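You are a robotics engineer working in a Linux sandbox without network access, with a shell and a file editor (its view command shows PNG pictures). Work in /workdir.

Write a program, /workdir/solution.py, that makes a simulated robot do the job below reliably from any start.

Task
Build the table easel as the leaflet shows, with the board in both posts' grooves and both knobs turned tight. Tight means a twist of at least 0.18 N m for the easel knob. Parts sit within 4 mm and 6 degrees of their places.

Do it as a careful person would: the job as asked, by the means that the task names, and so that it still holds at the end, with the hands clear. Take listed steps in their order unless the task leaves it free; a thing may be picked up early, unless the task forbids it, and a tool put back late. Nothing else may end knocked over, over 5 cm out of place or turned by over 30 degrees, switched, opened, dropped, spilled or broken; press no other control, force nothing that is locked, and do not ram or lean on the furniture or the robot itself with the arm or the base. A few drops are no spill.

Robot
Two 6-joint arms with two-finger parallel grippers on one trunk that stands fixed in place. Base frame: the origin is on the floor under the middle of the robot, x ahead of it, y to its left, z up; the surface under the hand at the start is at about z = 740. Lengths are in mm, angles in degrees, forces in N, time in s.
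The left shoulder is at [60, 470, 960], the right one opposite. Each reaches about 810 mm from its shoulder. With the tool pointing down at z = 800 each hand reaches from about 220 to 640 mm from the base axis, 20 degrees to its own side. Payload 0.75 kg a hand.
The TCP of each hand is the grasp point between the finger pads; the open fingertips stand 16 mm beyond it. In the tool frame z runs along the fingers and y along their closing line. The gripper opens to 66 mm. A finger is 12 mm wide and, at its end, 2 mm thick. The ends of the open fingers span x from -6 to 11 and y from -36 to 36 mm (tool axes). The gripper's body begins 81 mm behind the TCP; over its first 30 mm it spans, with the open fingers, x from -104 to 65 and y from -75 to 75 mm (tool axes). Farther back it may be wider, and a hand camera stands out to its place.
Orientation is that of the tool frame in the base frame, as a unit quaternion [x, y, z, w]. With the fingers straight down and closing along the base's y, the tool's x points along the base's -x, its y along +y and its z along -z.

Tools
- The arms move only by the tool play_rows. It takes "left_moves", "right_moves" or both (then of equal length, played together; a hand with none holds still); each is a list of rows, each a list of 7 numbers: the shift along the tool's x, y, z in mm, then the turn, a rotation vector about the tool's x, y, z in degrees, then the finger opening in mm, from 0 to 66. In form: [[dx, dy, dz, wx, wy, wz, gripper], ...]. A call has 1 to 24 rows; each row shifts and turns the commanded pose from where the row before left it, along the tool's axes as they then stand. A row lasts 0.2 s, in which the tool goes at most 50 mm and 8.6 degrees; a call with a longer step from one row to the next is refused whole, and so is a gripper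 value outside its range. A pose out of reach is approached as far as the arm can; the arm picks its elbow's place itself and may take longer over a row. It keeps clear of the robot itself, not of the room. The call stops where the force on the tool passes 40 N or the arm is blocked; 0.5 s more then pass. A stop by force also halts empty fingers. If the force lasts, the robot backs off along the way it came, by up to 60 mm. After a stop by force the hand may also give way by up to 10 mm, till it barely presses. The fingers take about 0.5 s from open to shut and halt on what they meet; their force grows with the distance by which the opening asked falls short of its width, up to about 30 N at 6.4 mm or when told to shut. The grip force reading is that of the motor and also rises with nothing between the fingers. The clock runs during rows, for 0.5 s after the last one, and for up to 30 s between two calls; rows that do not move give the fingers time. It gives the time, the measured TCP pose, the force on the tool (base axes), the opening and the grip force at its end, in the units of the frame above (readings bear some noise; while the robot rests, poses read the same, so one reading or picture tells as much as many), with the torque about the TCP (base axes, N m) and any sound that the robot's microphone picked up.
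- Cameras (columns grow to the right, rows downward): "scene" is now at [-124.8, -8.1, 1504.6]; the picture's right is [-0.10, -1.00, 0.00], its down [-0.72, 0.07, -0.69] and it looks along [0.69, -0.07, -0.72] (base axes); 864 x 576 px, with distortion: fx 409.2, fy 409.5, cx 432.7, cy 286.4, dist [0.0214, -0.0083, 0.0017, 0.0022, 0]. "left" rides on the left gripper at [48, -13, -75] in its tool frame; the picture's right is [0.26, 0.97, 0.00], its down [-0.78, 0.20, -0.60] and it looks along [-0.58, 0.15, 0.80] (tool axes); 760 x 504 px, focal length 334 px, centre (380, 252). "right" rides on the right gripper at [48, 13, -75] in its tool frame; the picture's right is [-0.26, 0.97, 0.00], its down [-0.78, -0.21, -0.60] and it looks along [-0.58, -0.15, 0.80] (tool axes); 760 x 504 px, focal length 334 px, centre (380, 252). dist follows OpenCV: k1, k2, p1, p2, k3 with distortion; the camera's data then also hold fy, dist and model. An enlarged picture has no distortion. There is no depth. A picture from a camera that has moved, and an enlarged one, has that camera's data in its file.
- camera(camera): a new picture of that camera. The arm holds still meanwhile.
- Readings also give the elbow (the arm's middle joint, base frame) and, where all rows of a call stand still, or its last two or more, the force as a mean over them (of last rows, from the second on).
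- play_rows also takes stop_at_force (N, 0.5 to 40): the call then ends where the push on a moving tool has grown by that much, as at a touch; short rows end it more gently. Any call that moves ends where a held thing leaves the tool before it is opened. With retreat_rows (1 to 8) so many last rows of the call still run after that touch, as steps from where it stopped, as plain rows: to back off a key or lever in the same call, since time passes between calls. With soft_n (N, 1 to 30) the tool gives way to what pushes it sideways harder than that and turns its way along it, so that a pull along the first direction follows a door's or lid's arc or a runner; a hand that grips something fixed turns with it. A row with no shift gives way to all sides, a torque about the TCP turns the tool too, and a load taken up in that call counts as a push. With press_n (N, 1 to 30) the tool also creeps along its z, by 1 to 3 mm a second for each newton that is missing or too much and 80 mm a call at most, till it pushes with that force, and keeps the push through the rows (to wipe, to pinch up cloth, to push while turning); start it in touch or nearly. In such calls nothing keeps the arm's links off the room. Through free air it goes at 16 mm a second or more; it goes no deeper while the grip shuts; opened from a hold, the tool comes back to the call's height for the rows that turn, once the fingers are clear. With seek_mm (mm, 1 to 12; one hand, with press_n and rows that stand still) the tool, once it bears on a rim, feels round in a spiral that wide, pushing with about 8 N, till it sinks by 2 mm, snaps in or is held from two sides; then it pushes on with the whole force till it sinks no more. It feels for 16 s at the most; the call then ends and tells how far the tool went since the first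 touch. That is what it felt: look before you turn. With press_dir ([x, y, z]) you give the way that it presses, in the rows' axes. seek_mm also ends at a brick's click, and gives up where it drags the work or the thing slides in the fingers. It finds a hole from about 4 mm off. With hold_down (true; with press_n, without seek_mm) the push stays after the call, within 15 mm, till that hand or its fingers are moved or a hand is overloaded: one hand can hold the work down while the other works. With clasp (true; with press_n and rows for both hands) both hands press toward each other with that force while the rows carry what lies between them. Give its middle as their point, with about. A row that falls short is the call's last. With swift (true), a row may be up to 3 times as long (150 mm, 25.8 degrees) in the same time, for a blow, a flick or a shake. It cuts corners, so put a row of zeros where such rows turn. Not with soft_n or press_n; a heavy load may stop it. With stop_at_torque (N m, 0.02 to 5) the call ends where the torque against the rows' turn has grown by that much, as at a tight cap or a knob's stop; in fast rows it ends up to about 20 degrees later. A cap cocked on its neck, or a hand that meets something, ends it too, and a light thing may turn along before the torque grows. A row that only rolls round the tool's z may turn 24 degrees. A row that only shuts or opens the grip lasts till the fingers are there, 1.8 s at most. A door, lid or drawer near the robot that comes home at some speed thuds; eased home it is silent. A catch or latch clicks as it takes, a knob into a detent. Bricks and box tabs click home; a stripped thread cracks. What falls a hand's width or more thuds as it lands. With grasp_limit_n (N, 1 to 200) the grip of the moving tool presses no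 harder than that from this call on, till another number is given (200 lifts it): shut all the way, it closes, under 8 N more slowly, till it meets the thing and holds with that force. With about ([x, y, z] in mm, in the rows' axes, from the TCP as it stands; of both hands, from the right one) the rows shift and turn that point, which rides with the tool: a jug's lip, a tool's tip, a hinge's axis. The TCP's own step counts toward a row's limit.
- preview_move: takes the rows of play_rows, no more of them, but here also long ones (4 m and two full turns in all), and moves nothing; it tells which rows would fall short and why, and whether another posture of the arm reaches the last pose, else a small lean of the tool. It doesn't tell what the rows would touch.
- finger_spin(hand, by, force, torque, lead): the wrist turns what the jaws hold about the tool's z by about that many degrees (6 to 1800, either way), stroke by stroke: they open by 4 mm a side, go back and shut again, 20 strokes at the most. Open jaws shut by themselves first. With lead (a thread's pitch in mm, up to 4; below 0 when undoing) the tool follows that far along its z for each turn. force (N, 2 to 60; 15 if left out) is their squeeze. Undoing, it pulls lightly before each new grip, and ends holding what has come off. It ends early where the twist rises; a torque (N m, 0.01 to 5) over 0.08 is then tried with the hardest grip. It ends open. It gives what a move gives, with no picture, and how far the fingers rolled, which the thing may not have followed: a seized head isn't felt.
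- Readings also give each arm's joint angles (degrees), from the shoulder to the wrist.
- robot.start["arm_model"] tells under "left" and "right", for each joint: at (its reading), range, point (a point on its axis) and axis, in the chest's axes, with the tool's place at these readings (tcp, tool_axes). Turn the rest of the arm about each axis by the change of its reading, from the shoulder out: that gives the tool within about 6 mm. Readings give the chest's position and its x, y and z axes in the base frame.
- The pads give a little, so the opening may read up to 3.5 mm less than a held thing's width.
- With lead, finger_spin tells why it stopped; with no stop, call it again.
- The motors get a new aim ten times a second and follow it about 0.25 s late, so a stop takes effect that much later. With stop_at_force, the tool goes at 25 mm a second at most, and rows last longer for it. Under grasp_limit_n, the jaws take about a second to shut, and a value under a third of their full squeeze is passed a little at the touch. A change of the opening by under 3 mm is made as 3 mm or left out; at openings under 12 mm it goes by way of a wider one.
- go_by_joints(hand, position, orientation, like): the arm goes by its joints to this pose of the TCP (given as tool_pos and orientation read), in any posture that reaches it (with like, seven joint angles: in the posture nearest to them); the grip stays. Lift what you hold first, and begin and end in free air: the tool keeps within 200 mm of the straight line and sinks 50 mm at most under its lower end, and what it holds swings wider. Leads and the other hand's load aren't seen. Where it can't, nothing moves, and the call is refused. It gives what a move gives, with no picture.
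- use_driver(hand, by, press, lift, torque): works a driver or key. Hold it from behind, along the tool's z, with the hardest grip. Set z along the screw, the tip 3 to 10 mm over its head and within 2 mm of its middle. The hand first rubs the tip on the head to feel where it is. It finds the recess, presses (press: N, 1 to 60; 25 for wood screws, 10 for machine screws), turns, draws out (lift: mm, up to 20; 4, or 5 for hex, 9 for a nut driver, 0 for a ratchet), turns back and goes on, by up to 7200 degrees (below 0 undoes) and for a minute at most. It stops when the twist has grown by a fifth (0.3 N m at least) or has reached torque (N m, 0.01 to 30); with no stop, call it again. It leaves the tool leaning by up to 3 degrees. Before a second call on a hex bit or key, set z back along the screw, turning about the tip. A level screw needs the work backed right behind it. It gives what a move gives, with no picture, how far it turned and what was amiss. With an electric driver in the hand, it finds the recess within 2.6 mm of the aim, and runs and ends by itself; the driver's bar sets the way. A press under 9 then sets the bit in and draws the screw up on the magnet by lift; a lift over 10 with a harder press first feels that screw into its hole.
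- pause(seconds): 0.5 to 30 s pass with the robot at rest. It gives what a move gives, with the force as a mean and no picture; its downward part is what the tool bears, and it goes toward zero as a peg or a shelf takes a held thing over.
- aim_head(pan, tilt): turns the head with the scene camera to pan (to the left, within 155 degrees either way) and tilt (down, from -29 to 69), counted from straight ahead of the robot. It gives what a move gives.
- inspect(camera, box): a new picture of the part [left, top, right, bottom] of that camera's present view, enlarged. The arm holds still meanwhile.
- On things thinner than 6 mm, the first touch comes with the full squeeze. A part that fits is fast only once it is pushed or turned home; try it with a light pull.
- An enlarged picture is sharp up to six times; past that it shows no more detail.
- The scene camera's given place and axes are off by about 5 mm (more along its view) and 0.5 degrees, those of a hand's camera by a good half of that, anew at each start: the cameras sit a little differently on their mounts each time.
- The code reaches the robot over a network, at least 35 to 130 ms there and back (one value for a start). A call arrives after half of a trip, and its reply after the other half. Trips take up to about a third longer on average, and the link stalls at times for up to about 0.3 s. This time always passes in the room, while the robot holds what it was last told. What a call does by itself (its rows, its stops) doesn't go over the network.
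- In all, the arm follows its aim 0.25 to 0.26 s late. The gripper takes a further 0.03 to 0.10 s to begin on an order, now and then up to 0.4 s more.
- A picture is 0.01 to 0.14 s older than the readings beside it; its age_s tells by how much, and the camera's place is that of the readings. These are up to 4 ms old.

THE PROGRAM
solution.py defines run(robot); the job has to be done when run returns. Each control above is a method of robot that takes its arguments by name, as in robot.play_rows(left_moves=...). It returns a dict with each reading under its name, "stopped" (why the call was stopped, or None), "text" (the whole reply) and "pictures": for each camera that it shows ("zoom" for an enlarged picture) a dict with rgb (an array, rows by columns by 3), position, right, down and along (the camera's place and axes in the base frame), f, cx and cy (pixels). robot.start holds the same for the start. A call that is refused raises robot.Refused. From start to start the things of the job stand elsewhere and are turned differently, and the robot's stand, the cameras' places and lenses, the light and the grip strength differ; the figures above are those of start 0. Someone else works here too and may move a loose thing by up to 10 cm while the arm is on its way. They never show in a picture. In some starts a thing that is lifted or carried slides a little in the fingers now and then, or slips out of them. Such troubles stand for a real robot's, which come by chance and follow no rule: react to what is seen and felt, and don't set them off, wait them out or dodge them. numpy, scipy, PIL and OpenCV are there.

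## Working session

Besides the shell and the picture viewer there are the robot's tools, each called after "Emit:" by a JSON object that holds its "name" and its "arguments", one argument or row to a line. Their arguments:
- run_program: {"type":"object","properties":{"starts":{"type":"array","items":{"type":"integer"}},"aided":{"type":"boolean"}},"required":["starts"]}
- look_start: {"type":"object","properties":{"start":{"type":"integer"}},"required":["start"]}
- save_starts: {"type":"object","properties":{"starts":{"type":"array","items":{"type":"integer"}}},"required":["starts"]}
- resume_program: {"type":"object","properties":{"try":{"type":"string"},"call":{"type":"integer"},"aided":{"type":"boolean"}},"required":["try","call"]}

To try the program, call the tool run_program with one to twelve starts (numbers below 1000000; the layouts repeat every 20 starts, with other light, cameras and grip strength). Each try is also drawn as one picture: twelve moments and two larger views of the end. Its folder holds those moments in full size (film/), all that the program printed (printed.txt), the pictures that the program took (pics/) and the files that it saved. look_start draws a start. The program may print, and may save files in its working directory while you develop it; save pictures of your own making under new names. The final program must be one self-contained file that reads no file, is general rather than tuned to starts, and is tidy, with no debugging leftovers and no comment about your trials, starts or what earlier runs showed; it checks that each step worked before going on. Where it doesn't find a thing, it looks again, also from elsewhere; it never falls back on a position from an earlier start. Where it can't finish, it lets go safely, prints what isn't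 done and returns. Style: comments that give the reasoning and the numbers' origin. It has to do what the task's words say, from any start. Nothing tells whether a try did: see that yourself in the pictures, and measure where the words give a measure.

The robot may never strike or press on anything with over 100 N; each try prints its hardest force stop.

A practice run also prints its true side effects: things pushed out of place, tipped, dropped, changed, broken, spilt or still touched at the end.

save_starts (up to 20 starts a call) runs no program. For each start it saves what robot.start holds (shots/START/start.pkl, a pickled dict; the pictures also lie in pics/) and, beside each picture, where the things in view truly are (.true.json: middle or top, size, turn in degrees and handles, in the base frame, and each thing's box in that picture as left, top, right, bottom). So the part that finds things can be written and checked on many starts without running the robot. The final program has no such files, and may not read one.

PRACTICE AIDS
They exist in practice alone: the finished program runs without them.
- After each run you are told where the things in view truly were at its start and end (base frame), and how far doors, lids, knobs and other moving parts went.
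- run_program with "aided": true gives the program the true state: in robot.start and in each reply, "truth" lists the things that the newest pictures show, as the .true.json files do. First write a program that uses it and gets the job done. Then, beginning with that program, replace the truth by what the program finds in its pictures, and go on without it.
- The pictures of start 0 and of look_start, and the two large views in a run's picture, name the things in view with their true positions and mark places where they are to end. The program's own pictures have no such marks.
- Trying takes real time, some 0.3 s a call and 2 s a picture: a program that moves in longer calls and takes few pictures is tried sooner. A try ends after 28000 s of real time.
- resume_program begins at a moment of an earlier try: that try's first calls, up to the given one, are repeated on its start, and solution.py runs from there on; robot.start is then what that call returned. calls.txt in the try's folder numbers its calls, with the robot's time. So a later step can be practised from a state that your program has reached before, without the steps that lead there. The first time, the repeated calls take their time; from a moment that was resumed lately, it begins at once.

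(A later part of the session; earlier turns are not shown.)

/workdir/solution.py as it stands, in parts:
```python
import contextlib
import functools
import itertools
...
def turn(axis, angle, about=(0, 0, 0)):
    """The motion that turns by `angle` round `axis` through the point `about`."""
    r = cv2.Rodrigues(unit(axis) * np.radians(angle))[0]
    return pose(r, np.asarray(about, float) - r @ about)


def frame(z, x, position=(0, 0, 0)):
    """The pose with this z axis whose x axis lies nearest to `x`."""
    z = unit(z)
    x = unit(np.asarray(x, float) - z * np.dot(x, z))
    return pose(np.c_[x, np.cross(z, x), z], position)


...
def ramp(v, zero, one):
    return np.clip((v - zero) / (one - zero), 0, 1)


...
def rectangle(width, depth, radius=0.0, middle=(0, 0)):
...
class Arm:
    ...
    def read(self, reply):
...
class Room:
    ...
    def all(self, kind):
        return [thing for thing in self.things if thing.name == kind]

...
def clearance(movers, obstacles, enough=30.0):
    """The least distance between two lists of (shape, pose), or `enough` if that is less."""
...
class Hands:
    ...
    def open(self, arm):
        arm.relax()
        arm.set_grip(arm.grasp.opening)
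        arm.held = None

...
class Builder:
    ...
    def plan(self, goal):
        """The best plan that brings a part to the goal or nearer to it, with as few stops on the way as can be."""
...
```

```bash
cd /workdir && n=$(grep -n "^def postures" dev/final_out.py | cut -d: -f1) && sed -n "$((n+1741)),\$p" dev/final_out.py; awk 'length>125{c++} END{print c" lines over 125"}' dev/final_out.py
```

```text
                arm.read(reply)
                arm.aim = None if reply["stopped"] else arm.aim
            if not all(arm.grasp.holds(arm.opening) for arm in arms):
                return
            before, now = ((points - points.mean(0)) @ (1, 1j, 0) for points in (held, pads()))
            swung = turn(Z, np.angle(np.vdot(before, now), deg=True))
            base.pose = shift(*(pads().mean(0) - apply(swung, held.mean(0)))[:2], BASE_TOP) @ swung
            forces = 0.9 * forces + 0.2 * (spots - apply(base.pose, middles))
            forces /= np.maximum(1, np.linalg.norm(forces, axis=1, keepdims=True) / 8)
            if reply["stopped"]:
                return

# ---------------------------------------------------------------------------
# The job, in the leaflet's order.
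# ---------------------------------------------------------------------------

def stretch(x, y):
    """The mm by which a base lying across at this spot is too far off for elbows bent by 45 degrees:
    for the left hand with the board, or for either hand over the stud on its side."""
    ahead, aside, _ = shoulder(1)
    return max(0, np.hypot(x - ahead, aside - y) - 595, np.hypot(x - ahead, aside - POST_X + abs(y)) - 528)


class Uprights:
    """The base's frame, shifted and turned to where the two posts' tops put it. The posts have some play
    in their sockets, and board, rail and knobs have to meet them where they stand."""

    def __init__(self, goals):
        self.goals = goals

    def posts(self):
        return [goal.part for goal in self.goals if goal.part]

    @property
    def pose(self):
        left, right = (apply(goal.part.pose if goal.part else goal.poses()[0], (0, 0, POST_LENGTH)) for goal in self.goals)
        return frame(Z, right - left, (left + right) / 2) @ shift(0, 0, SOCKET_DEPTH - POST_LENGTH)


class Builder:
    PONDERING = 240.0       # s for a plan; a plain one takes a few, but the ways with two stops are all but endless

    def __init__(self, robot):
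        self.room = Room(robot)
        self.hands = Hands(self.room)
        self.planner = self.hands.planner
        self.goals, self.trouble, self.deadline, self.drags = [], None, None, 0
        self.bound_for, self.deliveries = None, 0       # of the part that was taken last

    @property
    def base(self):
        return self.room.base

    @property
    def carrier(self):
        return next((arm for arm in self.room.arms if arm.held), None)

    def prepare(self):
        room = self.room
        for arm in room.arms:
            room.fit_camera(arm)
            arm.jump(self.hands.home(arm))
        room.face_table()
        room.take_stock()
        if not room.all("base"):
            self.hands.look_around()
        if not room.all("base"):
            raise Trouble("the base isn't to be seen")
        for arm in room.arms:
            self.hands.calibrate(arm)
        if room.missing():
            self.hands.look_around()
        if len(room.all("tray")) < 2:
            raise Trouble("a tray isn't to be seen")
        self.list_goals()

    def list_goals(self):
        """Of each pair the place that is harder to reach from the parts' tray comes first."""
        base, sides, flips = self.base, dict(left=-1, right=1), [a @ b for a in turns(Z, 2) for b in turns(X, 2)]
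        forks = [Goal(f"{side} fork", "fork", base, shift(sides[side] * FORK_X, FORK_Y, -SOCKET_DEPTH) @ turn(Z, 90),
                      SOCKET_DEPTH, alike=turns(Z, 2)) for side in ("right", "left")]
        roll = Goal("paper roll", "roll", base, shift(0, FORK_Y, NOTCH_FLOOR + 5 - SOCKET_DEPTH) @ turn(Y, 90), 18,
                    [(0, 0, -FORK_X), (0, 0, FORK_X)], [a @ b for a in turns(Z, 12) for b in turns(X, 2)], forks)
        posts = [Goal(f"{side} post", "post", base, shift(s * POST_X, 0, -SOCKET_DEPTH) @ turn(Z, 90 + 90 * s),
                      SOCKET_DEPTH) for side, s in sides.items()]
        uprights, top = Uprights(posts), POST_LENGTH - SOCKET_DEPTH
        board = Goal("board", "board", uprights, shift(0, 0, BOARD_HEIGHT / 2), top,
                     [(s * BOARD_WIDTH / 2, 0, -BOARD_HEIGHT / 2) for s in (-1, 1)], flips, posts)
        rail = Goal("rail", "rail", uprights, shift(0, 0, top + RAIL_THICKNESS / 2), STUD_LENGTH,
                    [(s * POST_X, 0, -RAIL_THICKNESS / 2) for s in (-1, 1)], flips, [*posts, board])
        knobs = [Goal(f"{side} knob", "knob", uprights, shift(s * POST_X, 0, top + RAIL_THICKNESS + THREAD_LENGTH),
                      STUD_LENGTH - RAIL_THICKNESS - THREAD_LENGTH, alike=turns(Z, 12), under=[rail])
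                 for side, s in sides.items()]
        cups = [Goal(f"{side} cup", "cup", base, shift(sides[side] * CUP_X, CUP_Y, -SOCKET_DEPTH), SOCKET_DEPTH,
                     alike=turns(Z, 16)) for side in ("right", "left")]
        self.goals, self.rail = [*forks, roll, *posts, board, rail, *knobs, *cups], rail

    # -- the base

    def base_place(self):
        """Both studs are in reach of a hand from above only if the base lies across, near the table's edge, and as
        nearly before the robot as the trays allow with 8 mm to spare. Its front lines up with theirs. Where that
        leaves the arms stretched it comes up to 40 mm nearer, which is about how far the table's edge is before the trays."""
        x = self.room.area()[0][0] + 92
        rims = (apply(tray.pose, tray.shape.skin) for tray in self.room.all("tray"))
        right, left = sorted((rim[rim[:, 0] < max(x + 110, rim[:, 0].min() + 30), 1] for rim in rims), key=np.mean)
        between, spare = (right.max() + left.min()) / 2, max(0, (left.min() - right.max()) / 2 - 138)
        y = np.clip(0, between - spare, between + spare)
        return shift(x - min(1.8 * stretch(x, y), 40), y, BASE_TOP) @ turn(Z, -90)

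    def base_path(self):
        """The base is turned midway between the trays, by a quarter turn or so at a time, with its corners on the table.
        A drag ends within some 4 mm of its aim; the more it takes, the less is asked of it."""
        place = self.base_place()
        distance, angle = gap(place, self.base.pose)
        if distance < 22 and angle < 8 and stretch(*self.base.pose[:2, 3]) < stretch(*place[:2, 3]) + 4 + 2 * self.drags:
            return None
        marks = [self.base.pose]
        if angle > 25:
            now = heading(self.base.pose[:3, 0])
            rest = wrap(-90 - now)
            right, left = sorted((corners(tray)[:, 1] for tray in self.room.all("tray")), key=np.mean)
            pivot = shift(max(self.room.area()[0][0] + 140, 375), (right.max() + left.min()) / 2, BASE_TOP)
            marks += [pivot @ turn(Z, now), pivot @ turn(Z, now + (rest if angle < 110 else rest / 2))]
        if angle < 110:
            marks.append(place)
        path = marks[:1]
        for a, b in zip(marks, marks[1:]):
            count = int(np.dot(gap(a, b), (1, 1.7)) / 16) + 1      # a recess goes 1.7 mm for each degree
            path += [blend(a, b, k / count) for k in range(1, count + 1)]
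        return path

    # -- the parts

    def survey(self, afresh=False):
        """Clears the view, finds what has moved, and notes what has dropped into a place of its own accord."""
        self.hands.park(*self.room.arms)
        self.room.review()
        if afresh:
            self.room.recount()
        if self.room.missing():
            self.hands.look_around()
        for part in self.room.parts():
            if not part.seat and not self.room.holder(part):
                goal = next((goal for goal in self.goals
                             if goal.kind == part.name and not goal.part and goal.met_by(part, self.base)), None)
                if goal:
                    goal.seat(part, self.base)
                elif not part.bounds:
                    part.lay(flat=False)

    def sunk(self, part):
        """How deep a part is in one of the places for its kind, whichever way it is turned there."""
        misses = [(goal, goal.miss(part.pose)) for goal in self.goals if goal.kind == part.name]
        return max([0] + [goal.depth - miss[:, 2].min() for goal, miss in misses if np.abs(miss[:, :2]).max() < 6])

    def rise(self, part):
        """How far a part has to be lifted to be free."""
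        return max(30, self.sunk(part) + HOVER)

    def stations(self, goal):
        """Places on the easel where a part can be put to be taken anew, by the other hand or from another side."""
        if goal.kind == "post":
            return [Goal("socket", "post", self.base, goal.local @ spin, goal.depth) for spin in turns(Z, 4)[1:]]
        if goal.kind in ("fork", "cup"):
            return [other for other in self.goals if other.kind == goal.kind and other is not goal and not other.part]
        if goal.kind == "knob":
            top = goal.local[2, 3] - THREAD_LENGTH
            return [Goal("rail's top", "knob", goal.parent, shift(x, 0, top), 0, alike=turns(Z, 12), under=goal.under)
                    for x in (-70, -45, -20)]
        return []

    def routes(self, part, takings, stops, *further):
        """First legs of the ways that bring a part to one of the `stops`, and on to one of each `further` list."""
        for stop in itertools.takewhile(lambda _: time.process_time() < self.deadline, stops):
            first = self.planner.transfer(part, takings, stop)
            if first and further:
                anew = self.planner.takings(part, first.end, max(30, stop.depth + HOVER), grasps(part.name, first.end))
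                if rest := next(self.routes(part, anew, *further), None):
                    yield first._replace(cost=first.cost + rest.cost)
            elif first:
                yield first

    def plans(self, part, goal):
        """Lists of plans for a part, from the plain ones to the last resorts. One that has fallen may have to be laid
        down otherwise first, a round one perhaps on its side; and it may leave the fingers only 3 mm on either side.
        At the very last the hand gives up 3 mm of the margin that it keeps in taking it."""
        stations = self.stations(goal)
        for spare in (14, 6):
            takings = self.planner.takings(part, part.pose, self.rise(part), grasps(part.name, part.pose, spare))
            yield self.routes(part, takings, [goal])
            yield self.routes(part, takings, stations, [goal])
            roomy = [taking for taking in takings if taking.room() > TIGHT]
            berths = self.planner.berths(part)
            yield self.routes(part, roomy, berths, [goal])
            stops = (self.planner.berths(part, True), berths) if goal.kind in ("cup", "knob") else (berths, stations)
            yield self.routes(part, roomy, *stops, [goal])
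        takings = [taking._replace(room=lambda room=taking.room: room() + 3) for taking in takings]
        yield self.routes(part, takings, [goal])
        yield self.routes(part, takings, stations, [goal])

    def plan(self, goal):
        """The best plan that brings a part to the goal or nearer to it, with as few stops on the way as can be."""
        earlier = [other.part for other in self.goals[:self.goals.index(goal)]]
        plans, self.deadline = [], time.process_time() + self.PONDERING
        for rivals in zip(*[self.plans(part, goal) for part in self.room.all(goal.kind) if part not in earlier]):
            if plans := [plan for routes in rivals for plan in itertools.islice(routes, 3)]:
                break
        if not plans:
            raise Trouble(f"no hand can bring a {goal.kind} to its place")
        plan = min(plans, key=lambda plan: plan.cost)
        return plan

    def berth(self, arm):
        """Where a held part can be put down: where it came from if that is still free, else on a tray."""
        part, origin = arm.held, arm.origin
        others = placed(thing for thing in self.room.parts() if thing is not part)
        free = origin.parent is not FURNITURE or clearance([(part.shape, shift(0, 0, 4) @ origin.local)], others) > 0
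        places = [origin] * bool(free) + self.planner.berths(part)
        return next((place for place in places if self.planner.delivery(arm, place)), None)

    def advance(self, goal, failures):
        """One step toward filling a place. After a failure, a part that is still in a hand is taken on to where
        it was bound. If it can't get there, or has failed to three times, it is put down to be taken anew."""
        if not self.carrier:
            if any(goal in other.under and other.part for other in self.goals) and not goal.part:
                raise Trouble("other parts are in its way")
            if goal.kind != "cup" and failures < 6 and (path := self.base_path()):
                self.drags += 1
                return self.hands.drag(self.base, path, self.base_place())
            if goal.part:
                return self.hands.tighten(goal)
            plan = self.plan(goal)
            self.bound_for, self.deliveries = plan.goal, 0
            self.hands.pick(plan, self.rise(plan.part))
        arm = self.carrier
        self.deliveries += 1
        if self.deliveries > 3 or not self.planner.delivery(arm, self.bound_for):
            return self.put_away()
        self.hands.place(arm, self.bound_for)

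    def put_away(self):
        """If no berth can be reached, the hand goes back as it came and puts the part down as it now holds it."""
        arm = self.carrier
        berth = self.berth(arm)
        self.bound_for = berth or arm.origin
        if berth:
            return self.hands.place(arm, berth)
        self.hands.go(arm, arm.lifted)
        self.hands.set_down(arm)

    def lean(self):
        """The level shift that would bring the rail over the sockets, seen in one picture with the base."""
        rail = self.rail.part
        self.base.loosen((1, 1, 0), (0, 0, 0.5))
        for part in self.room.parts():
            if part.name in ("post", "board", "rail", "knob"):
                on_top = part.name in ("rail", "knob")
                part.loosen(on_top * np.array([0.5, 2.5, 0]), (1, 0, 0.3))
        self.room.look([], [np.r_[corners(self.base), corners(rail)]], [self.base, rail])
        return -rail.local[1, 3] * self.base.pose[:3, 1]

    def set_upright(self):
        """Tightening can leave the frame leaning in its sockets by as much as the task's 4 mm allow. From half of
        that on it is set upright, held by the rail so that the knobs aren't disturbed."""
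        for _ in range(3):
            way, rail = self.lean(), self.rail.part
            across = [grasp for grasp in grasps("rail", rail.pose) if grasp.axis[1]]
            plan = np.linalg.norm(way) > 2 and self.planner.transfer(
                rail, self.planner.takings(rail, rail.pose, 0, across), Berth("rail", rail.pose))
            if not plan:
                break
            self.hands.shove(plan, way)
            self.hands.park(plan.arm)

    def recover(self):
        """Frees the hands after a step went wrong. A part that is still held is lifted clear.
        One that is gone may have dropped back to where it came from, or into its place."""
        for arm in self.room.arms:
            part = arm.held
            arm.jump(arm.q)
            if part:
                arm.set_grip(0, GRIP_FORCE.get(part.name, 200))
            if part and arm.grasp.holds(arm.opening):
                arm.move(shift(0, 0, self.rise(part)) @ arm.tool.pose, free=False)
            elif part or arm.grip == 0:
                if part:
                    guesses = [part.pose, self.bound_for.resting(part.pose)]
                    part.pose = arm.origin.resting(part.pose)
                    arm.origin.seat(part, self.base)
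                    part.guesses = [part.local @ inverse(part.pose) @ guess for guess in guesses]
                self.hands.open(arm)
                self.hands.back_off(arm)

    def attempt(self, step, *arguments):
        """Whatever goes wrong in a step, the hands still have to be freed and the outcome told."""
        try:
            step(*arguments)
            return True
        except Exception as trouble:
            self.trouble = trouble
            return False

    def work(self, step, *arguments):
        worked = self.attempt(step, *arguments)
        if not worked:
            self.attempt(self.recover)
        self.attempt(self.survey)
        return worked

    def build(self):
        """Each place gets 14 steps, 8 of which may fail; after every third failure the loose parts are looked for afresh.
        The leaflet's order is binding, so the work ends at a place that stays empty."""
        if not any(self.attempt(self.prepare) for _ in range(3)):
            return print(f"Nothing is built: {self.trouble}.")
        steps, failures = Counter(), Counter()
        while (goal := next((goal for goal in self.goals if not goal.done), None)) and steps[goal] < 14 and failures[goal] < 8:
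            steps[goal] += 1
            self.planner.whim = 2.0 * failures[goal]
            if not self.work(self.advance, goal, failures[goal]):
                failures[goal] += 1
                if failures[goal] % 3 == 0:
                    self.attempt(self.survey, True)
        cause = self.trouble
        if self.carrier:
            self.work(self.put_away)
        if self.carrier:
            self.work(self.hands.set_down, self.carrier)
        upright = not goal and any(self.work(self.set_upright) for _ in range(2))
        undone = [goal.title + " (in place, not tight)" * bool(goal.part) for goal in self.goals if not goal.done]
        unseen = [goal.title for goal in self.goals if goal.part in self.room.unseen]
        print(f"Not done: {', '.join(undone)}. Last trouble: {cause}." if undone else "The easel is built.")
        if unseen:
            print(f"Put in place, but not made out at the last look: {', '.join(unseen)}.")
        if not undone and not upright:
            print("It isn't checked that the frame stands upright.")


def run(robot):
    Builder(robot).build()
17 lines over 125
```

```bash
cd /workdir && awk 'length>125{print FILENAME":"FNR": "$0}' src/*.py | grep -v "note(\|trace_fit(\|checkpoint("; grep -n -B1 -A3 "plan = min(plans" src/90_job.py; grep -n -i "trial\b\|run 0\|start [0-9]\|TODO\|debug" solution.py | grep "#\|\"\"\"" 
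```

```text
src/20_shapes.py:161:     s.prism(rectangle(22, 22), 0, POST_LENGTH, (0.5, 0.35, 0.5), pieces=[rectangle(16, 22, 0, (-3, 0)), cheek, cheek * (1, -1)])
src/30_vision.py:12:         return ramp(r - b, 0.16, 0.3) * ramp(r, 0.0, 0.07) * ramp(r, 0.6, 0.45) * ramp(b, -0.95, -0.75) * ramp(b, -0.05, -0.12)
src/30_vision.py:90:         return depth > -body.shape.radius and (depth < body.shape.radius or np.all((pixels > -reach) & (pixels < self.size + reach)))
src/30_vision.py:94:         return cv2.remap(self.rgb, flat, None, cv2.INTER_LINEAR, borderMode=cv2.BORDER_REPLICATE).reshape(*pixels.shape[:-1], 3)
src/30_vision.py:346:             inside = cv2.fillConvexPoly(np.zeros((2 * reach + 1,) * 2, np.float32), np.int32(outline / cell + reach + 0.5), 1.0)
src/50_arm.py:242:         swing = (self.FRICTION + np.minimum(shake / np.linalg.norm(speeds, axis=0), shake)) * (1, 0, 0, 1, 1, 1) * (shake > 0)
src/60_eyes.py:227:                 results += filter(convincing, [self.trial(thing, views, guess, spread * (1.3, 1, 1.3, 1, 1.5, 1)) for guess in guesses])
src/60_eyes.py:255:         tips = [turn(t[:3, 0], angle, centre) for angle, count in ((0, 1), (10, 6), (22, 10), (36, 12)) for t in turns(Z, count)]
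src/60_eyes.py:263:             results += [self.trial(thing, views, shift(*up * sight @ room[:3, :3]) @ result.local, np.full(6, 3)) for up in (0, 12)]
src/60_eyes.py:264:         return [result for result in filter(convincing, results) if clearance([(thing.shape, room @ result.local)], others, 0) > -5]
src/70_plan.py:330:         lifts = [size * np.array(way) for size in (7, 14, 24, 36) for way in ((0, -1, 0, 0, 1, 0), (0, -1.3, 0.8, 0, 0.5, 0))]
src/70_plan.py:363:             least = min(least, clearance(hand[:1] + limbs_at(arm, q), obstacles, 14) - 4, clearance(hand[1:], obstacles, 8) + 2)
src/80_skills.py:74:                 found = arm.postures(shift(x, y * arm.side, 1080) @ turn(Z, swing * arm.side) @ turn(Y, -25) @ frame(-Z, -X), 5)
src/80_skills.py:190:         """Lines the tips up just over the rim and lowers them. From far off that would only swing the part in the fingers."""
src/80_skills.py:427:             return np.array([apply(arm.tool.pose, PINCH + side * arm.grasp.width / 2 * Y) for arm in arms for side in (-1, 1)])
src/90_job.py:92:         leaves the arms stretched it comes up to 40 mm nearer, which is about how far the table's edge is before the trays."""
src/90_job.py:311:         while (goal := next((goal for goal in self.goals if not goal.done), None)) and steps[goal] < 14 and failures[goal] < 8:
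200-            raise Trouble(f"no hand can bring a {goal.kind} to its place")
201:        plan = min(plans, key=lambda plan: plan.cost)
202-        note("PLAN", goal.title, "->", plan.goal.title, round(plan.cost, 1), plan.arm.hand, plan.grasp.point, plan.start.round(), plan.arrival.round())
203-        return plan
204-
```

```bash
cd /workdir && cp solution.py dev/final_before_wrap.py && python3 - <<'E'
import ast
p='/workdir/solution.py'; s=open(p).read(); old=s
def sub(a,b):
    global s
    assert s.count(a)==1,(s.count(a),a)
    s=s.replace(a,b)
sub("(0.5, 0.35, 0.5), pieces=[rectangle(16","(0.5, 0.35, 0.5),\n            pieces=[rectangle(16")
sub("return ramp(r - b, 0.16, 0.3) * ramp(r, 0.0, 0.07) * ramp(r, 0.6, 0.45) * ramp(b, -0.95, -0.75) * ramp(b, -0.05, -0.12)",
    "return (ramp(r - b, 0.16, 0.3) * ramp(r, 0.0, 0.07) * ramp(r, 0.6, 0.45)\n                * ramp(b, -0.95, -0.75) * ramp(b, -0.05, -0.12))")
sub("(depth < body.shape.radius or np.all((pixels > -reach)","(depth < body.shape.radius\n                                               or np.all((pixels > -reach)")
sub("cv2.remap(self.rgb, flat, None, cv2.INTER_LINEAR, borderMode","cv2.remap(self.rgb, flat, None, cv2.INTER_LINEAR,\n                         borderMode")
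sub("np.float32), np.int32(outline / cell + reach","np.float32),\n                                        np.int32(outline / cell + reach")
sub("swing = (self.FRICTION + np.minimum(shake / np.linalg.norm(speeds, axis=0), shake)) * (1, 0, 0, 1, 1, 1) * (shake > 0)",
    "swing = ((self.FRICTION + np.minimum(shake / np.linalg.norm(speeds, axis=0), shake))\n                 * (1, 0, 0, 1, 1, 1) * (shake > 0))")
sub("spread * (1.3, 1, 1.3, 1, 1.5, 1)) for guess in guesses])","spread * (1.3, 1, 1.3, 1, 1.5, 1))\n                                               for guess in guesses])")
sub("tips = [turn(t[:3, 0], angle, centre) for angle","tips = [turn(t[:3, 0], angle, centre)\n                for angle")
sub("np.full(6, 3)) for up in (0, 12)]","np.full(6, 3))\n                        for up in (0, 12)]")
sub("filter(convincing, results) if clearance(","filter(convincing, results)\n                if clearance(")
sub("lifts = [size * np.array(way) for size","lifts = [size * np.array(way)\n                 for size")
sub("obstacles, 14) - 4, clearance(hand[1:]","obstacles, 14) - 4,\n                        clearance(hand[1:]")
sub("@ turn(Z, swing * arm.side) @ turn(Y, -25) @ frame(-Z, -X), 5)","@ turn(Z, swing * arm.side)\n                                     @ turn(Y, -25) @ frame(-Z, -X), 5)")
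sub("arm.grasp.width / 2 * Y) for arm in arms for side","arm.grasp.width / 2 * Y)\n                             for arm in arms for side")
sub("while (goal := next((goal for goal in self.goals if not goal.done), None)) and steps[goal] < 14 and failures[goal] < 8:",
    "while ((goal := next((goal for goal in self.goals if not goal.done), None))\n               and steps[goal] < 14 and failures[goal] < 8):")
assert ast.dump(ast.parse(s))==ast.dump(ast.parse(old))
sub('"""Lines the tips up just over the rim and lowers them. From far off','"""Lines the tips up just over the rim and lowers them.\n        From far off')
sub("which is about how far the table's edge is before the trays.","about as far as the table's edge is before the trays.")
sub("        plan = min(plans, key=lambda plan: plan.cost)\n        return plan\n","        return min(plans, key=lambda plan: plan.cost)\n")
sub("import contextlib\n",'''"""Builds the table easel: base, forks, paper roll, posts, board, rail, knobs and cups, in the leaflet's order.

The arms are soft and their readings are off by more than the parts' play, so every step is steered by pictures:
models of the parts and the fingers are fitted to the edges that the head's and the hands' cameras see.
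After each step the hands are cleared and the table is looked over, and whatever went amiss is done anew."""

import contextlib
''')
open(p,'w').write(s)
print(max(map(len,s.split('\n'))),s.count('\n'))
E
python3 -c "import runpy; d=runpy.run_path('solution.py'); print(d['run'])"; grep -n "note(\|trace_fit\|checkpoint\|open(\"\|pickle\|truth" solution.py; cp solution.py dev/final_v10.py
```

```text
125 2910
<function run at 0x7fe9bf1a3a60>
```

Emit:
{"name": "run_program", "arguments": {
  "starts": [400,401,403,406,408,409,410,412,414,415,416,418]
}}

```text
start 400: the program ran to its end; ended at 1287 s after 787 calls; force stops 0; side effects: none; picture: runs/032_start400/film.png
truly, at the start (base frame, mm): easel base middle [418.0, -96.0, 755.0], turned -93.0 degrees; roll fork middle [348.0, 205.0, 750.0], turned -91.0 degrees; grooved post middle [462.0, -314.0, 755.0], turned -51.0 degrees; water cup middle [355.0, 338.0, 771.0], turned -95.0 degrees; roll fork middle [342.0, 137.0, 750.0], turned -98.0 degrees; grooved post middle [462.0, -368.0, 755.0], turned -51.0 degrees; water cup middle [349.0, 266.0, 771.0], turned -95.0 degrees; easel board middle [501.0, 225.0, 758.0], turned -95.0 degrees; easel rail middle [462.0, -426.0, 750.0], turned 1.0 degrees; paper roll middle [458.0, -504.0, 767.0], turned 1.0 degrees; easel knob middle [309.0, -349.0, 754.0], turned 91.0 degrees; easel knob middle [310.0, -429.0, 754.0], turned 91.0 degrees; easel tray middle [432.0, -418.0, 752.0], turned -89.0 degrees; easel tray middle [441.0, 230.0, 748.0], turned -95.0 degrees; leaflet middle [758.0, -142.0, 873.0], turned -85.0 degrees
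truly, at the end (base frame, mm): easel base middle [342.0, -48.0, 755.0], turned -90.0 degrees; roll fork middle [395.0, -140.0, 782.0], turned 180.0 degrees; grooved post middle [343.0, 52.0, 849.0], turned -90.0 degrees; water cup middle [289.0, 35.0, 775.0], turned 109.0 degrees; grooved post middle [341.0, -147.0, 849.0], turned 89.0 degrees; water cup middle [288.0, -129.0, 775.0], turned 15.0 degrees; easel board middle [342.0, -47.0, 848.0], turned 89.0 degrees; easel rail middle [342.0, -48.0, 934.0], turned -90.0 degrees; easel knob middle [343.0, 52.0, 950.0], turned -164.0 degrees; easel knob middle [341.0, -147.0, 950.0], turned -133.0 degrees; easel tray middle [432.0, -418.0, 752.0], turned -89.0 degrees
The easel is built.

start 401: the program ran to its end; ended at 1621 s after 1001 calls; force stops 0; side effects: none; picture: runs/032_start401/film.png
truly, at the start (base frame, mm): easel base middle [453.0, -17.0, 755.0], turned 5.0 degrees; roll fork middle [362.0, 266.0, 750.0], turned -77.0 degrees; grooved post middle [471.0, -206.0, 755.0], turned -59.0 degrees; water cup middle [338.0, 397.0, 771.0], turned -81.0 degrees; roll fork middle [372.0, 199.0, 750.0], turned -84.0 degrees; grooved post middle [471.0, -260.0, 755.0], turned -59.0 degrees; water cup middle [349.0, 325.0, 771.0], turned -81.0 degrees; easel board middle [506.0, 321.0, 758.0], turned -81.0 degrees; easel rail middle [470.0, -318.0, 750.0], turned 0.0 degrees; paper roll middle [465.0, -396.0, 767.0], turned 0.0 degrees; easel knob middle [318.0, -240.0, 754.0], turned 90.0 degrees; easel knob middle [303.0, -400.0, 754.0], turned 38.0 degrees; easel tray middle [447.0, 312.0, 748.0], turned -81.0 degrees; easel tray middle [440.0, -310.0, 752.0], turned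 -90.0 degrees
truly, at the end (base frame, mm): easel base middle [347.0, 0.0, 755.0], turned -90.0 degrees; grooved post middle [347.0, -101.0, 849.0], turned 90.0 degrees; water cup middle [294.0, -83.0, 775.0], turned 124.0 degrees; grooved post middle [346.0, 100.0, 849.0], turned -90.0 degrees; water cup middle [293.0, 81.0, 775.0], turned 121.0 degrees; easel board middle [346.0, 0.0, 848.0], turned 90.0 degrees; easel rail middle [347.0, 0.0, 934.0], turned -90.0 degrees; easel knob middle [347.0, -101.0, 950.0], turned 20.0 degrees; easel knob middle [346.0, 100.0, 950.0], turned -79.0 degrees; easel tray middle [440.0, -310.0, 752.0], turned -90.0 degrees; easel tray middle [445.0, 307.0, 748.0], turned -81.0 degrees
The easel is built.

start 403: the program ran to its end; ended at 1680 s after 980 calls; force stops 0; side effects: none; picture: runs/032_start403/film.png
truly, at the start (base frame, mm): easel base middle [393.0, -9.0, 755.0], turned 80.0 degrees; roll fork middle [362.0, 300.0, 750.0], turned -86.0 degrees; grooved post middle [487.0, -226.0, 755.0], turned -65.0 degrees; water cup middle [359.0, 432.0, 771.0], turned -90.0 degrees; roll fork middle [361.0, 232.0, 750.0], turned -93.0 degrees; grooved post middle [482.0, -280.0, 755.0], turned -65.0 degrees; water cup middle [358.0, 361.0, 771.0], turned -90.0 degrees; easel board middle [513.0, 331.0, 758.0], turned -90.0 degrees; easel rail middle [475.0, -337.0, 750.0], turned -6.0 degrees; paper roll middle [463.0, -415.0, 767.0], turned -6.0 degrees; easel knob middle [331.0, -245.0, 754.0], turned 84.0 degrees; easel knob middle [301.0, -400.0, 754.0], turned -180.0 degrees; easel tray middle [453.0, 332.0, 748.0], turned -90.0 degrees; easel tray middle [446.0, -327.0, 752.0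], turned -96.0 degrees
truly, at the end (base frame, mm): easel base middle [343.0, -5.0, 755.0], turned -89.0 degrees; grooved post middle [345.0, -104.0, 849.0], turned 90.0 degrees; water cup middle [292.0, -88.0, 775.0], turned 48.0 degrees; grooved post middle [342.0, 95.0, 849.0], turned -90.0 degrees; water cup middle [289.0, 76.0, 775.0], turned 93.0 degrees; easel board middle [343.0, -4.0, 848.0], turned 91.0 degrees; easel rail middle [344.0, -5.0, 934.0], turned -89.0 degrees; easel knob middle [345.0, -104.0, 951.0], turned -174.0 degrees; easel knob middle [342.0, 95.0, 950.0], turned 78.0 degrees; easel tray middle [448.0, 334.0, 748.0], turned -91.0 degrees; easel tray middle [446.0, -327.0, 752.0], turned -96.0 degrees
The easel is built.

start 406: the program ran to its end; ended at 1565 s after 879 calls; force stops 0; side effects: none; picture: runs/032_start406/film.png
truly, at the start (base frame, mm): easel base middle [456.0, 53.0, 755.0], turned -1.0 degrees; roll fork middle [374.0, 328.0, 750.0], turned -89.0 degrees; grooved post middle [460.0, -146.0, 755.0], turned -48.0 degrees; water cup middle [376.0, 461.0, 771.0], turned -93.0 degrees; roll fork middle [371.0, 260.0, 750.0], turned -96.0 degrees; grooved post middle [463.0, -200.0, 755.0], turned -48.0 degrees; water cup middle [373.0, 389.0, 771.0], turned -93.0 degrees; easel board middle [527.0, 354.0, 758.0], turned -93.0 degrees; easel rail middle [465.0, -258.0, 750.0], turned 3.0 degrees; paper roll middle [465.0, -336.0, 767.0], turned 3.0 degrees; easel knob middle [309.0, -188.0, 754.0], turned 93.0 degrees; easel knob middle [314.0, -268.0, 754.0], turned 93.0 degrees; easel tray middle [467.0, 357.0, 748.0], turned -93.0 degrees; easel tray middle [435.0, -251.0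, 752.0], turned -87.0 degrees; leaflet middle [749.0, -31.0, 873.0], turned -94.0 degrees
truly, at the end (base frame, mm): easel base middle [346.0, 31.0, 755.0], turned -90.0 degrees; grooved post middle [346.0, -70.0, 849.0], turned 90.0 degrees; water cup middle [293.0, 112.0, 775.0], turned 113.0 degrees; grooved post middle [346.0, 131.0, 849.0], turned -90.0 degrees; water cup middle [293.0, -52.0, 775.0], turned 88.0 degrees; easel board middle [346.0, 32.0, 848.0], turned 90.0 degrees; easel rail middle [346.0, 31.0, 934.0], turned 90.0 degrees; easel knob middle [346.0, -70.0, 950.0], turned 82.0 degrees; easel knob middle [346.0, 131.0, 950.0], turned -43.0 degrees; easel tray middle [464.0, 358.0, 748.0], turned -93.0 degrees
The easel is built.

start 408: the program ran to its end; ended at 1289 s after 797 calls; force stops 0; side effects: none; picture: runs/032_start408/film.png
truly, at the start (base frame, mm): easel base middle [453.0, 45.0, 755.0], turned -168.0 degrees; roll fork middle [346.0, 347.0, 750.0], turned -81.0 degrees; grooved post middle [479.0, -163.0, 755.0], turned -61.0 degrees; water cup middle [331.0, 479.0, 771.0], turned -85.0 degrees; roll fork middle [352.0, 279.0, 750.0], turned -88.0 degrees; grooved post middle [477.0, -217.0, 755.0], turned -61.0 degrees; water cup middle [337.0, 407.0, 771.0], turned -85.0 degrees; easel board middle [494.0, 393.0, 758.0], turned -85.0 degrees; easel rail middle [476.0, -289.0, 750.0], turned 168.0 degrees; paper roll middle [463.0, -353.0, 767.0], turned -3.0 degrees; easel knob middle [325.0, -189.0, 754.0], turned 87.0 degrees; easel knob middle [316.0, -321.0, 754.0], turned -36.0 degrees; easel tray middle [443.0, -265.0, 752.0], turned -93.0 degrees; easel tray middle [434.0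, 388.0, 748.0], turned -85.0 degrees; leaflet middle [764.0, 69.0, 873.0], turned -94.0 degrees
truly, at the end (base frame, mm): easel base middle [340.0, 23.0, 755.0], turned -90.0 degrees; grooved post middle [340.0, -76.0, 849.0], turned 90.0 degrees; water cup middle [287.0, 106.0, 775.0], turned 73.0 degrees; grooved post middle [340.0, 123.0, 849.0], turned -90.0 degrees; water cup middle [287.0, -58.0, 775.0], turned 94.0 degrees; easel board middle [340.0, 24.0, 848.0], turned 90.0 degrees; easel rail middle [340.0, 23.0, 934.0], turned -90.0 degrees; easel knob middle [340.0, -76.0, 950.0], turned -162.0 degrees; easel knob middle [340.0, 123.0, 950.0], turned -163.0 degrees; easel tray middle [432.0, 388.0, 748.0], turned -86.0 degrees; easel tray middle [443.0, -265.0, 752.0], turned -93.0 degrees
The easel is built.

start 409: the program ran to its end; ended at 1368 s after 885 calls; force stops 0; side effects: none; picture: runs/032_start409/film.png
truly, at the start (base frame, mm): easel base middle [476.0, -2.0, 755.0], turned -93.0 degrees; roll fork middle [404.0, 288.0, 750.0], turned -77.0 degrees; grooved post middle [521.0, -206.0, 755.0], turned -60.0 degrees; water cup middle [378.0, 419.0, 771.0], turned -81.0 degrees; roll fork middle [415.0, 221.0, 750.0], turned -84.0 degrees; grooved post middle [521.0, -260.0, 755.0], turned -60.0 degrees; water cup middle [390.0, 348.0, 771.0], turned -81.0 degrees; easel board middle [547.0, 345.0, 758.0], turned -81.0 degrees; easel rail middle [520.0, -318.0, 750.0], turned 0.0 degrees; paper roll middle [515.0, -396.0, 767.0], turned 0.0 degrees; easel knob middle [368.0, -240.0, 754.0], turned 90.0 degrees; easel knob middle [368.0, -424.0, 754.0], turned -92.0 degrees; easel tray middle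 [488.0, 335.0, 748.0], turned -81.0 degrees
truly, at the end (base frame, mm): easel base middle [385.0, -3.0, 755.0], turned -89.0 degrees; grooved post middle [387.0, -103.0, 849.0], turned 90.0 degrees; water cup middle [330.0, 78.0, 775.0], turned 146.0 degrees; grooved post middle [383.0, 97.0, 849.0], turned -90.0 degrees; water cup middle [333.0, -86.0, 775.0], turned 149.0 degrees; easel board middle [385.0, -2.0, 848.0], turned 91.0 degrees; easel rail middle [385.0, -2.0, 934.0], turned 91.0 degrees; easel knob middle [383.0, 97.0, 950.0], turned 20.0 degrees; easel knob middle [387.0, -103.0, 950.0], turned -40.0 degrees; easel tray middle [488.0, 335.0, 748.0], turned -81.0 degrees; easel tray middle [490.0, -310.0, 752.0], turned -90.0 degrees
The easel is built.

start 410: the program ran to its end; ended at 1254 s after 808 calls; force stops 0; side effects: none; picture: runs/032_start410/film.png
truly, at the start (base frame, mm): easel base middle [502.0, -8.0, 755.0], turned 13.0 degrees; roll fork middle [409.0, 270.0, 750.0], turned -81.0 degrees; grooved post middle [525.0, -213.0, 755.0], turned -52.0 degrees; water cup middle [393.0, 402.0, 771.0], turned -85.0 degrees; roll fork middle [415.0, 202.0, 750.0], turned -88.0 degrees; grooved post middle [524.0, -267.0, 755.0], turned -52.0 degrees; water cup middle [400.0, 330.0, 771.0], turned -85.0 degrees; easel board middle [556.0, 316.0, 758.0], turned -85.0 degrees; easel rail middle [523.0, -325.0, 750.0], turned 0.0 degrees; paper roll middle [517.0, -403.0, 767.0], turned 0.0 degrees; easel knob middle [372.0, -246.0, 754.0], turned 90.0 degrees; easel knob middle [371.0, -326.0, 754.0], turned 90.0 degrees; easel tray middle [497.0, 311.0, 748.0], turned -85.0 degrees
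truly, at the end (base frame, mm): easel base middle [405.0, 1.0, 755.0], turned -90.0 degrees; grooved post middle [406.0, -99.0, 849.0], turned 90.0 degrees; water cup middle [352.0, 82.0, 775.0], turned 142.0 degrees; grooved post middle [404.0, 100.0, 849.0], turned -90.0 degrees; water cup middle [353.0, -82.0, 775.0], turned 94.0 degrees; easel board middle [405.0, 1.0, 848.0], turned 90.0 degrees; easel rail middle [405.0, 1.0, 934.0], turned 91.0 degrees; easel knob middle [406.0, -99.0, 950.0], turned 175.0 degrees; easel knob middle [404.0, 100.0, 950.0], turned -10.0 degrees; easel tray middle [493.0, -317.0, 752.0], turned -90.0 degrees
The easel is built.

start 412: the program ran to its end; ended at 1335 s after 831 calls; force stops 0; side effects: none; picture: runs/032_start412/film.png
truly, at the start (base frame, mm): easel base middle [473.0, 50.0, 755.0], turned -87.0 degrees; roll fork middle [421.0, 351.0, 750.0], turned -82.0 degrees; grooved post middle [521.0, -156.0, 755.0], turned -55.0 degrees; water cup middle [408.0, 483.0, 771.0], turned -86.0 degrees; roll fork middle [425.0, 283.0, 750.0], turned -89.0 degrees; grooved post middle [521.0, -210.0, 755.0], turned -55.0 degrees; water cup middle [413.0, 411.0, 771.0], turned -86.0 degrees; easel board middle [569.0, 393.0, 758.0], turned -86.0 degrees; easel rail middle [520.0, -268.0, 750.0], turned 0.0 degrees; paper roll middle [515.0, -346.0, 767.0], turned 0.0 degrees; easel knob middle [368.0, -190.0, 754.0], turned 90.0 degrees; easel knob middle [353.0, -294.0, 754.0], turned 52.0 degrees; easel tray middle [509.0, 389.0, 748.0], turned -86.0 degrees; easel tray middle [490.0, -260.0, 752.0], turned -90.0 degrees
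truly, at the end (base frame, mm): easel base middle [402.0, 18.0, 755.0], turned -90.0 degrees; grooved post middle [402.0, -83.0, 849.0], turned 90.0 degrees; water cup middle [349.0, 99.0, 775.0], turned 91.0 degrees; grooved post middle [402.0, 118.0, 849.0], turned -91.0 degrees; water cup middle [349.0, -65.0, 775.0], turned 142.0 degrees; easel board middle [402.0, 18.0, 848.0], turned 90.0 degrees; easel rail middle [402.0, 18.0, 934.0], turned 90.0 degrees; easel knob middle [402.0, 118.0, 950.0], turned -10.0 degrees; easel knob middle [402.0, -83.0, 951.0], turned 30.0 degrees; easel tray middle [511.0, 389.0, 748.0], turned -87.0 degrees
The easel is built.

start 414: the program ran to its end; ended at 1335 s after 835 calls; force stops 0; side effects: none; picture: runs/032_start414/film.png
truly, at the start (base frame, mm): easel base middle [465.0, -54.0, 755.0], turned -81.0 degrees; roll fork middle [347.0, 254.0, 750.0], turned -91.0 degrees; grooved post middle [468.0, -253.0, 755.0], turned -50.0 degrees; water cup middle [355.0, 387.0, 771.0], turned -95.0 degrees; roll fork middle [341.0, 187.0, 750.0], turned -98.0 degrees; grooved post middle [469.0, -307.0, 755.0], turned -50.0 degrees; water cup middle [349.0, 315.0, 771.0], turned -95.0 degrees; easel board middle [501.0, 273.0, 758.0], turned -95.0 degrees; easel rail middle [469.0, -365.0, 750.0], turned 1.0 degrees; paper roll middle [465.0, -443.0, 767.0], turned 1.0 degrees; easel knob middle [316.0, -290.0, 754.0], turned 91.0 degrees; easel knob middle [317.0, -370.0, 754.0], turned 91.0 degrees; easel tray middle [439.0, -358.0, 752.0], turned -89.0 degrees; easel tray middle [441.0, 279.0, 748.0], turned -95.0 degrees
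truly, at the end (base frame, mm): easel base middle [345.0, -2.0, 755.0], turned -90.0 degrees; grooved post middle [345.0, 98.0, 849.0], turned -91.0 degrees; water cup middle [293.0, 80.0, 775.0], turned 107.0 degrees; grooved post middle [345.0, -101.0, 849.0], turned 89.0 degrees; water cup middle [292.0, -84.0, 775.0], turned 104.0 degrees; easel board middle [345.0, -1.0, 848.0], turned 90.0 degrees; easel rail middle [346.0, -2.0, 934.0], turned -90.0 degrees; easel knob middle [345.0, -101.0, 950.0], turned -127.0 degrees; easel knob middle [345.0, 98.0, 950.0], turned -41.0 degrees; easel tray middle [439.0, -358.0, 752.0], turned -89.0 degrees; easel tray middle [439.0, 278.0, 748.0], turned -95.0 degrees
The easel is built.

start 415: the program ran to its end; ended at 1349 s after 882 calls; force stops 0; side effects: none; picture: runs/032_start415/film.png
truly, at the start (base frame, mm): easel base middle [413.0, -6.0, 755.0], turned -83.0 degrees; roll fork middle [340.0, 295.0, 750.0], turned -90.0 degrees; grooved post middle [471.0, -206.0, 755.0], turned -57.0 degrees; water cup middle [345.0, 427.0, 771.0], turned -94.0 degrees; roll fork middle [336.0, 227.0, 750.0], turned -97.0 degrees; grooved post middle [471.0, -260.0, 755.0], turned -57.0 degrees; water cup middle [340.0, 355.0, 771.0], turned -94.0 degrees; easel board middle [493.0, 318.0, 758.0], turned -94.0 degrees; easel rail middle [470.0, -318.0, 750.0], turned 0.0 degrees; paper roll middle [465.0, -396.0, 767.0], turned 0.0 degrees; easel knob middle [318.0, -240.0, 754.0], turned 90.0 degrees; easel knob middle [302.0, -373.0, 754.0], turned 117.0 degrees; easel tray middle [433.0, 321.0, 748.0], turned -94.0 degrees; easel tray middle [440.0, -310.0, 752.0], turned -90.0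 degrees; leaflet middle [754.0, -39.0, 873.0], turned -86.0 degrees
truly, at the end (base frame, mm): easel base middle [339.0, 5.0, 755.0], turned -90.0 degrees; grooved post middle [339.0, -95.0, 849.0], turned 90.0 degrees; water cup middle [286.0, -78.0, 775.0], turned 85.0 degrees; grooved post middle [339.0, 104.0, 849.0], turned -91.0 degrees; water cup middle [286.0, 86.0, 775.0], turned 111.0 degrees; easel board middle [339.0, 5.0, 848.0], turned 90.0 degrees; easel rail middle [339.0, 4.0, 934.0], turned 90.0 degrees; easel knob middle [339.0, 104.0, 950.0], turned -45.0 degrees; easel knob middle [339.0, -95.0, 950.0], turned 78.0 degrees; easel tray middle [434.0, 322.0, 748.0], turned -94.0 degrees; easel tray middle [440.0, -310.0, 752.0], turned -90.0 degrees
The easel is built.

start 416: the program ran to its end; ended at 1351 s after 812 calls; force stops 0; side effects: none; picture: runs/032_start416/film.png
truly, at the start (base frame, mm): easel base middle [434.0, -1.0, 755.0], turned -6.0 degrees; roll fork middle [398.0, 253.0, 750.0], turned -85.0 degrees; grooved post middle [521.0, -206.0, 755.0], turned -51.0 degrees; water cup middle [393.0, 386.0, 771.0], turned -89.0 degrees; roll fork middle [399.0, 185.0, 750.0], turned -92.0 degrees; grooved post middle [521.0, -260.0, 755.0], turned -51.0 degrees; water cup middle [393.0, 314.0, 771.0], turned -89.0 degrees; easel board middle [549.0, 288.0, 758.0], turned -89.0 degrees; easel rail middle [520.0, -318.0, 750.0], turned 0.0 degrees; paper roll middle [515.0, -396.0, 767.0], turned 0.0 degrees; easel knob middle [368.0, -240.0, 754.0], turned 90.0 degrees; easel knob middle [368.0, -320.0, 754.0], turned 90.0 degrees; easel tray middle [490.0, -310.0, 752.0], turned -90.0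 degrees; easel tray middle [489.0, 287.0, 748.0], turned -89.0 degrees
truly, at the end (base frame, mm): easel base middle [405.0, 1.0, 755.0], turned -90.0 degrees; grooved post middle [405.0, -99.0, 849.0], turned 89.0 degrees; water cup middle [353.0, 83.0, 775.0], turned 135.0 degrees; grooved post middle [406.0, 101.0, 849.0], turned -90.0 degrees; water cup middle [351.0, -81.0, 775.0], turned 89.0 degrees; easel board middle [405.0, 2.0, 848.0], turned 90.0 degrees; easel rail middle [405.0, 1.0, 934.0], turned 89.0 degrees; easel knob middle [405.0, -99.0, 950.0], turned 48.0 degrees; easel knob middle [406.0, 101.0, 950.0], turned -34.0 degrees; easel tray middle [490.0, -310.0, 752.0], turned -90.0 degrees
The easel is built.

start 418: the program ran to its end; ended at 1749 s after 1064 calls; force stops 0; side effects: none; picture: runs/032_start418/film.png
truly, at the start (base frame, mm): easel base middle [443.0, -53.0, 755.0], turned 176.0 degrees; roll fork middle [403.0, 268.0, 750.0], turned -84.0 degrees; grooved post middle [529.0, -204.0, 755.0], turned -48.0 degrees; water cup middle [393.0, 400.0, 771.0], turned -88.0 degrees; roll fork middle [406.0, 200.0, 750.0], turned -91.0 degrees; grooved post middle [529.0, -258.0, 755.0], turned -48.0 degrees; water cup middle [396.0, 328.0, 771.0], turned -88.0 degrees; easel board middle [552.0, 306.0, 758.0], turned -88.0 degrees; easel rail middle [529.0, -316.0, 750.0], turned 1.0 degrees; paper roll middle [525.0, -394.0, 767.0], turned 1.0 degrees; easel knob middle [376.0, -239.0, 754.0], turned 91.0 degrees; easel knob middle [367.0, -288.0, 754.0], turned 176.0 degrees; easel tray middle [492.0, 304.0, 748.0], turned -88.0 degrees; easel tray middle [499.0, -308.0, 752.0], turned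 -89.0 degrees
truly, at the end (base frame, mm): easel base middle [406.0, 3.0, 755.0], turned -90.0 degrees; grooved post middle [406.0, -97.0, 849.0], turned 89.0 degrees; water cup middle [353.0, 85.0, 775.0], turned 140.0 degrees; grooved post middle [406.0, 103.0, 849.0], turned -90.0 degrees; water cup middle [353.0, -79.0, 775.0], turned 91.0 degrees; easel board middle [406.0, 4.0, 848.0], turned 90.0 degrees; easel rail middle [407.0, 2.0, 934.0], turned 90.0 degrees; easel knob middle [406.0, -97.0, 950.0], turned 108.0 degrees; easel knob middle [406.0, 103.0, 950.0], turned 81.0 degrees; easel tray middle [499.0, -309.0, 752.0], turned -90.0 degrees
The easel is built.
```

```bash
cd /workdir && cmp solution.py dev/final_v10.py && echo same && ls runs | grep ^032 && ls runs/032_start400 runs/032_start400/film && ls runs/032_start400/pics | tail -4 && head -5 runs/032_start400/calls.txt | cut -c1-300 && cat runs/032_start*/printed.txt && python3 -c "
from PIL import Image; import glob
for f in sorted(glob.glob('runs/032_start400/film/*'))[-3:]+['runs/032_start400/film.png']: print(f, Image.open(f).size)"
```

```text
same
032_start400
032_start401
032_start403
032_start406
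032_start408
032_start409
032_start410
032_start412
032_start414
032_start415
032_start416
032_start418
runs/032_start400:
calls.txt
film
film.png
pics
printed.txt
solution.py

runs/032_start400/film:
00_0s.png
01_34s.png
02_85s.png
03_144s.png
04_208s.png
05_289s.png
06_467s.png
07_647s.png
08_798s.png
09_933s.png
10_1150s.png
11_1287s.png
844_zoom.json
844_zoom.png
845_zoom.json
845_zoom.png
1 0.1 s camera
2 2.3 s go_by_joints
3 2.4 s camera
4 4.4 s go_by_joints
5 5.7 s aim_head
The easel is built.
The easel is built.
The easel is built.
The easel is built.
The easel is built.
The easel is built.
The easel is built.
The easel is built.
The easel is built.
The easel is built.
The easel is built.
The easel is built.
runs/032_start400/film/09_933s.png (640, 400)
runs/032_start400/film/10_1150s.png (640, 400)
runs/032_start400/film/11_1287s.png (640, 400)
runs/032_start400/film.png (1280, 1000)
```

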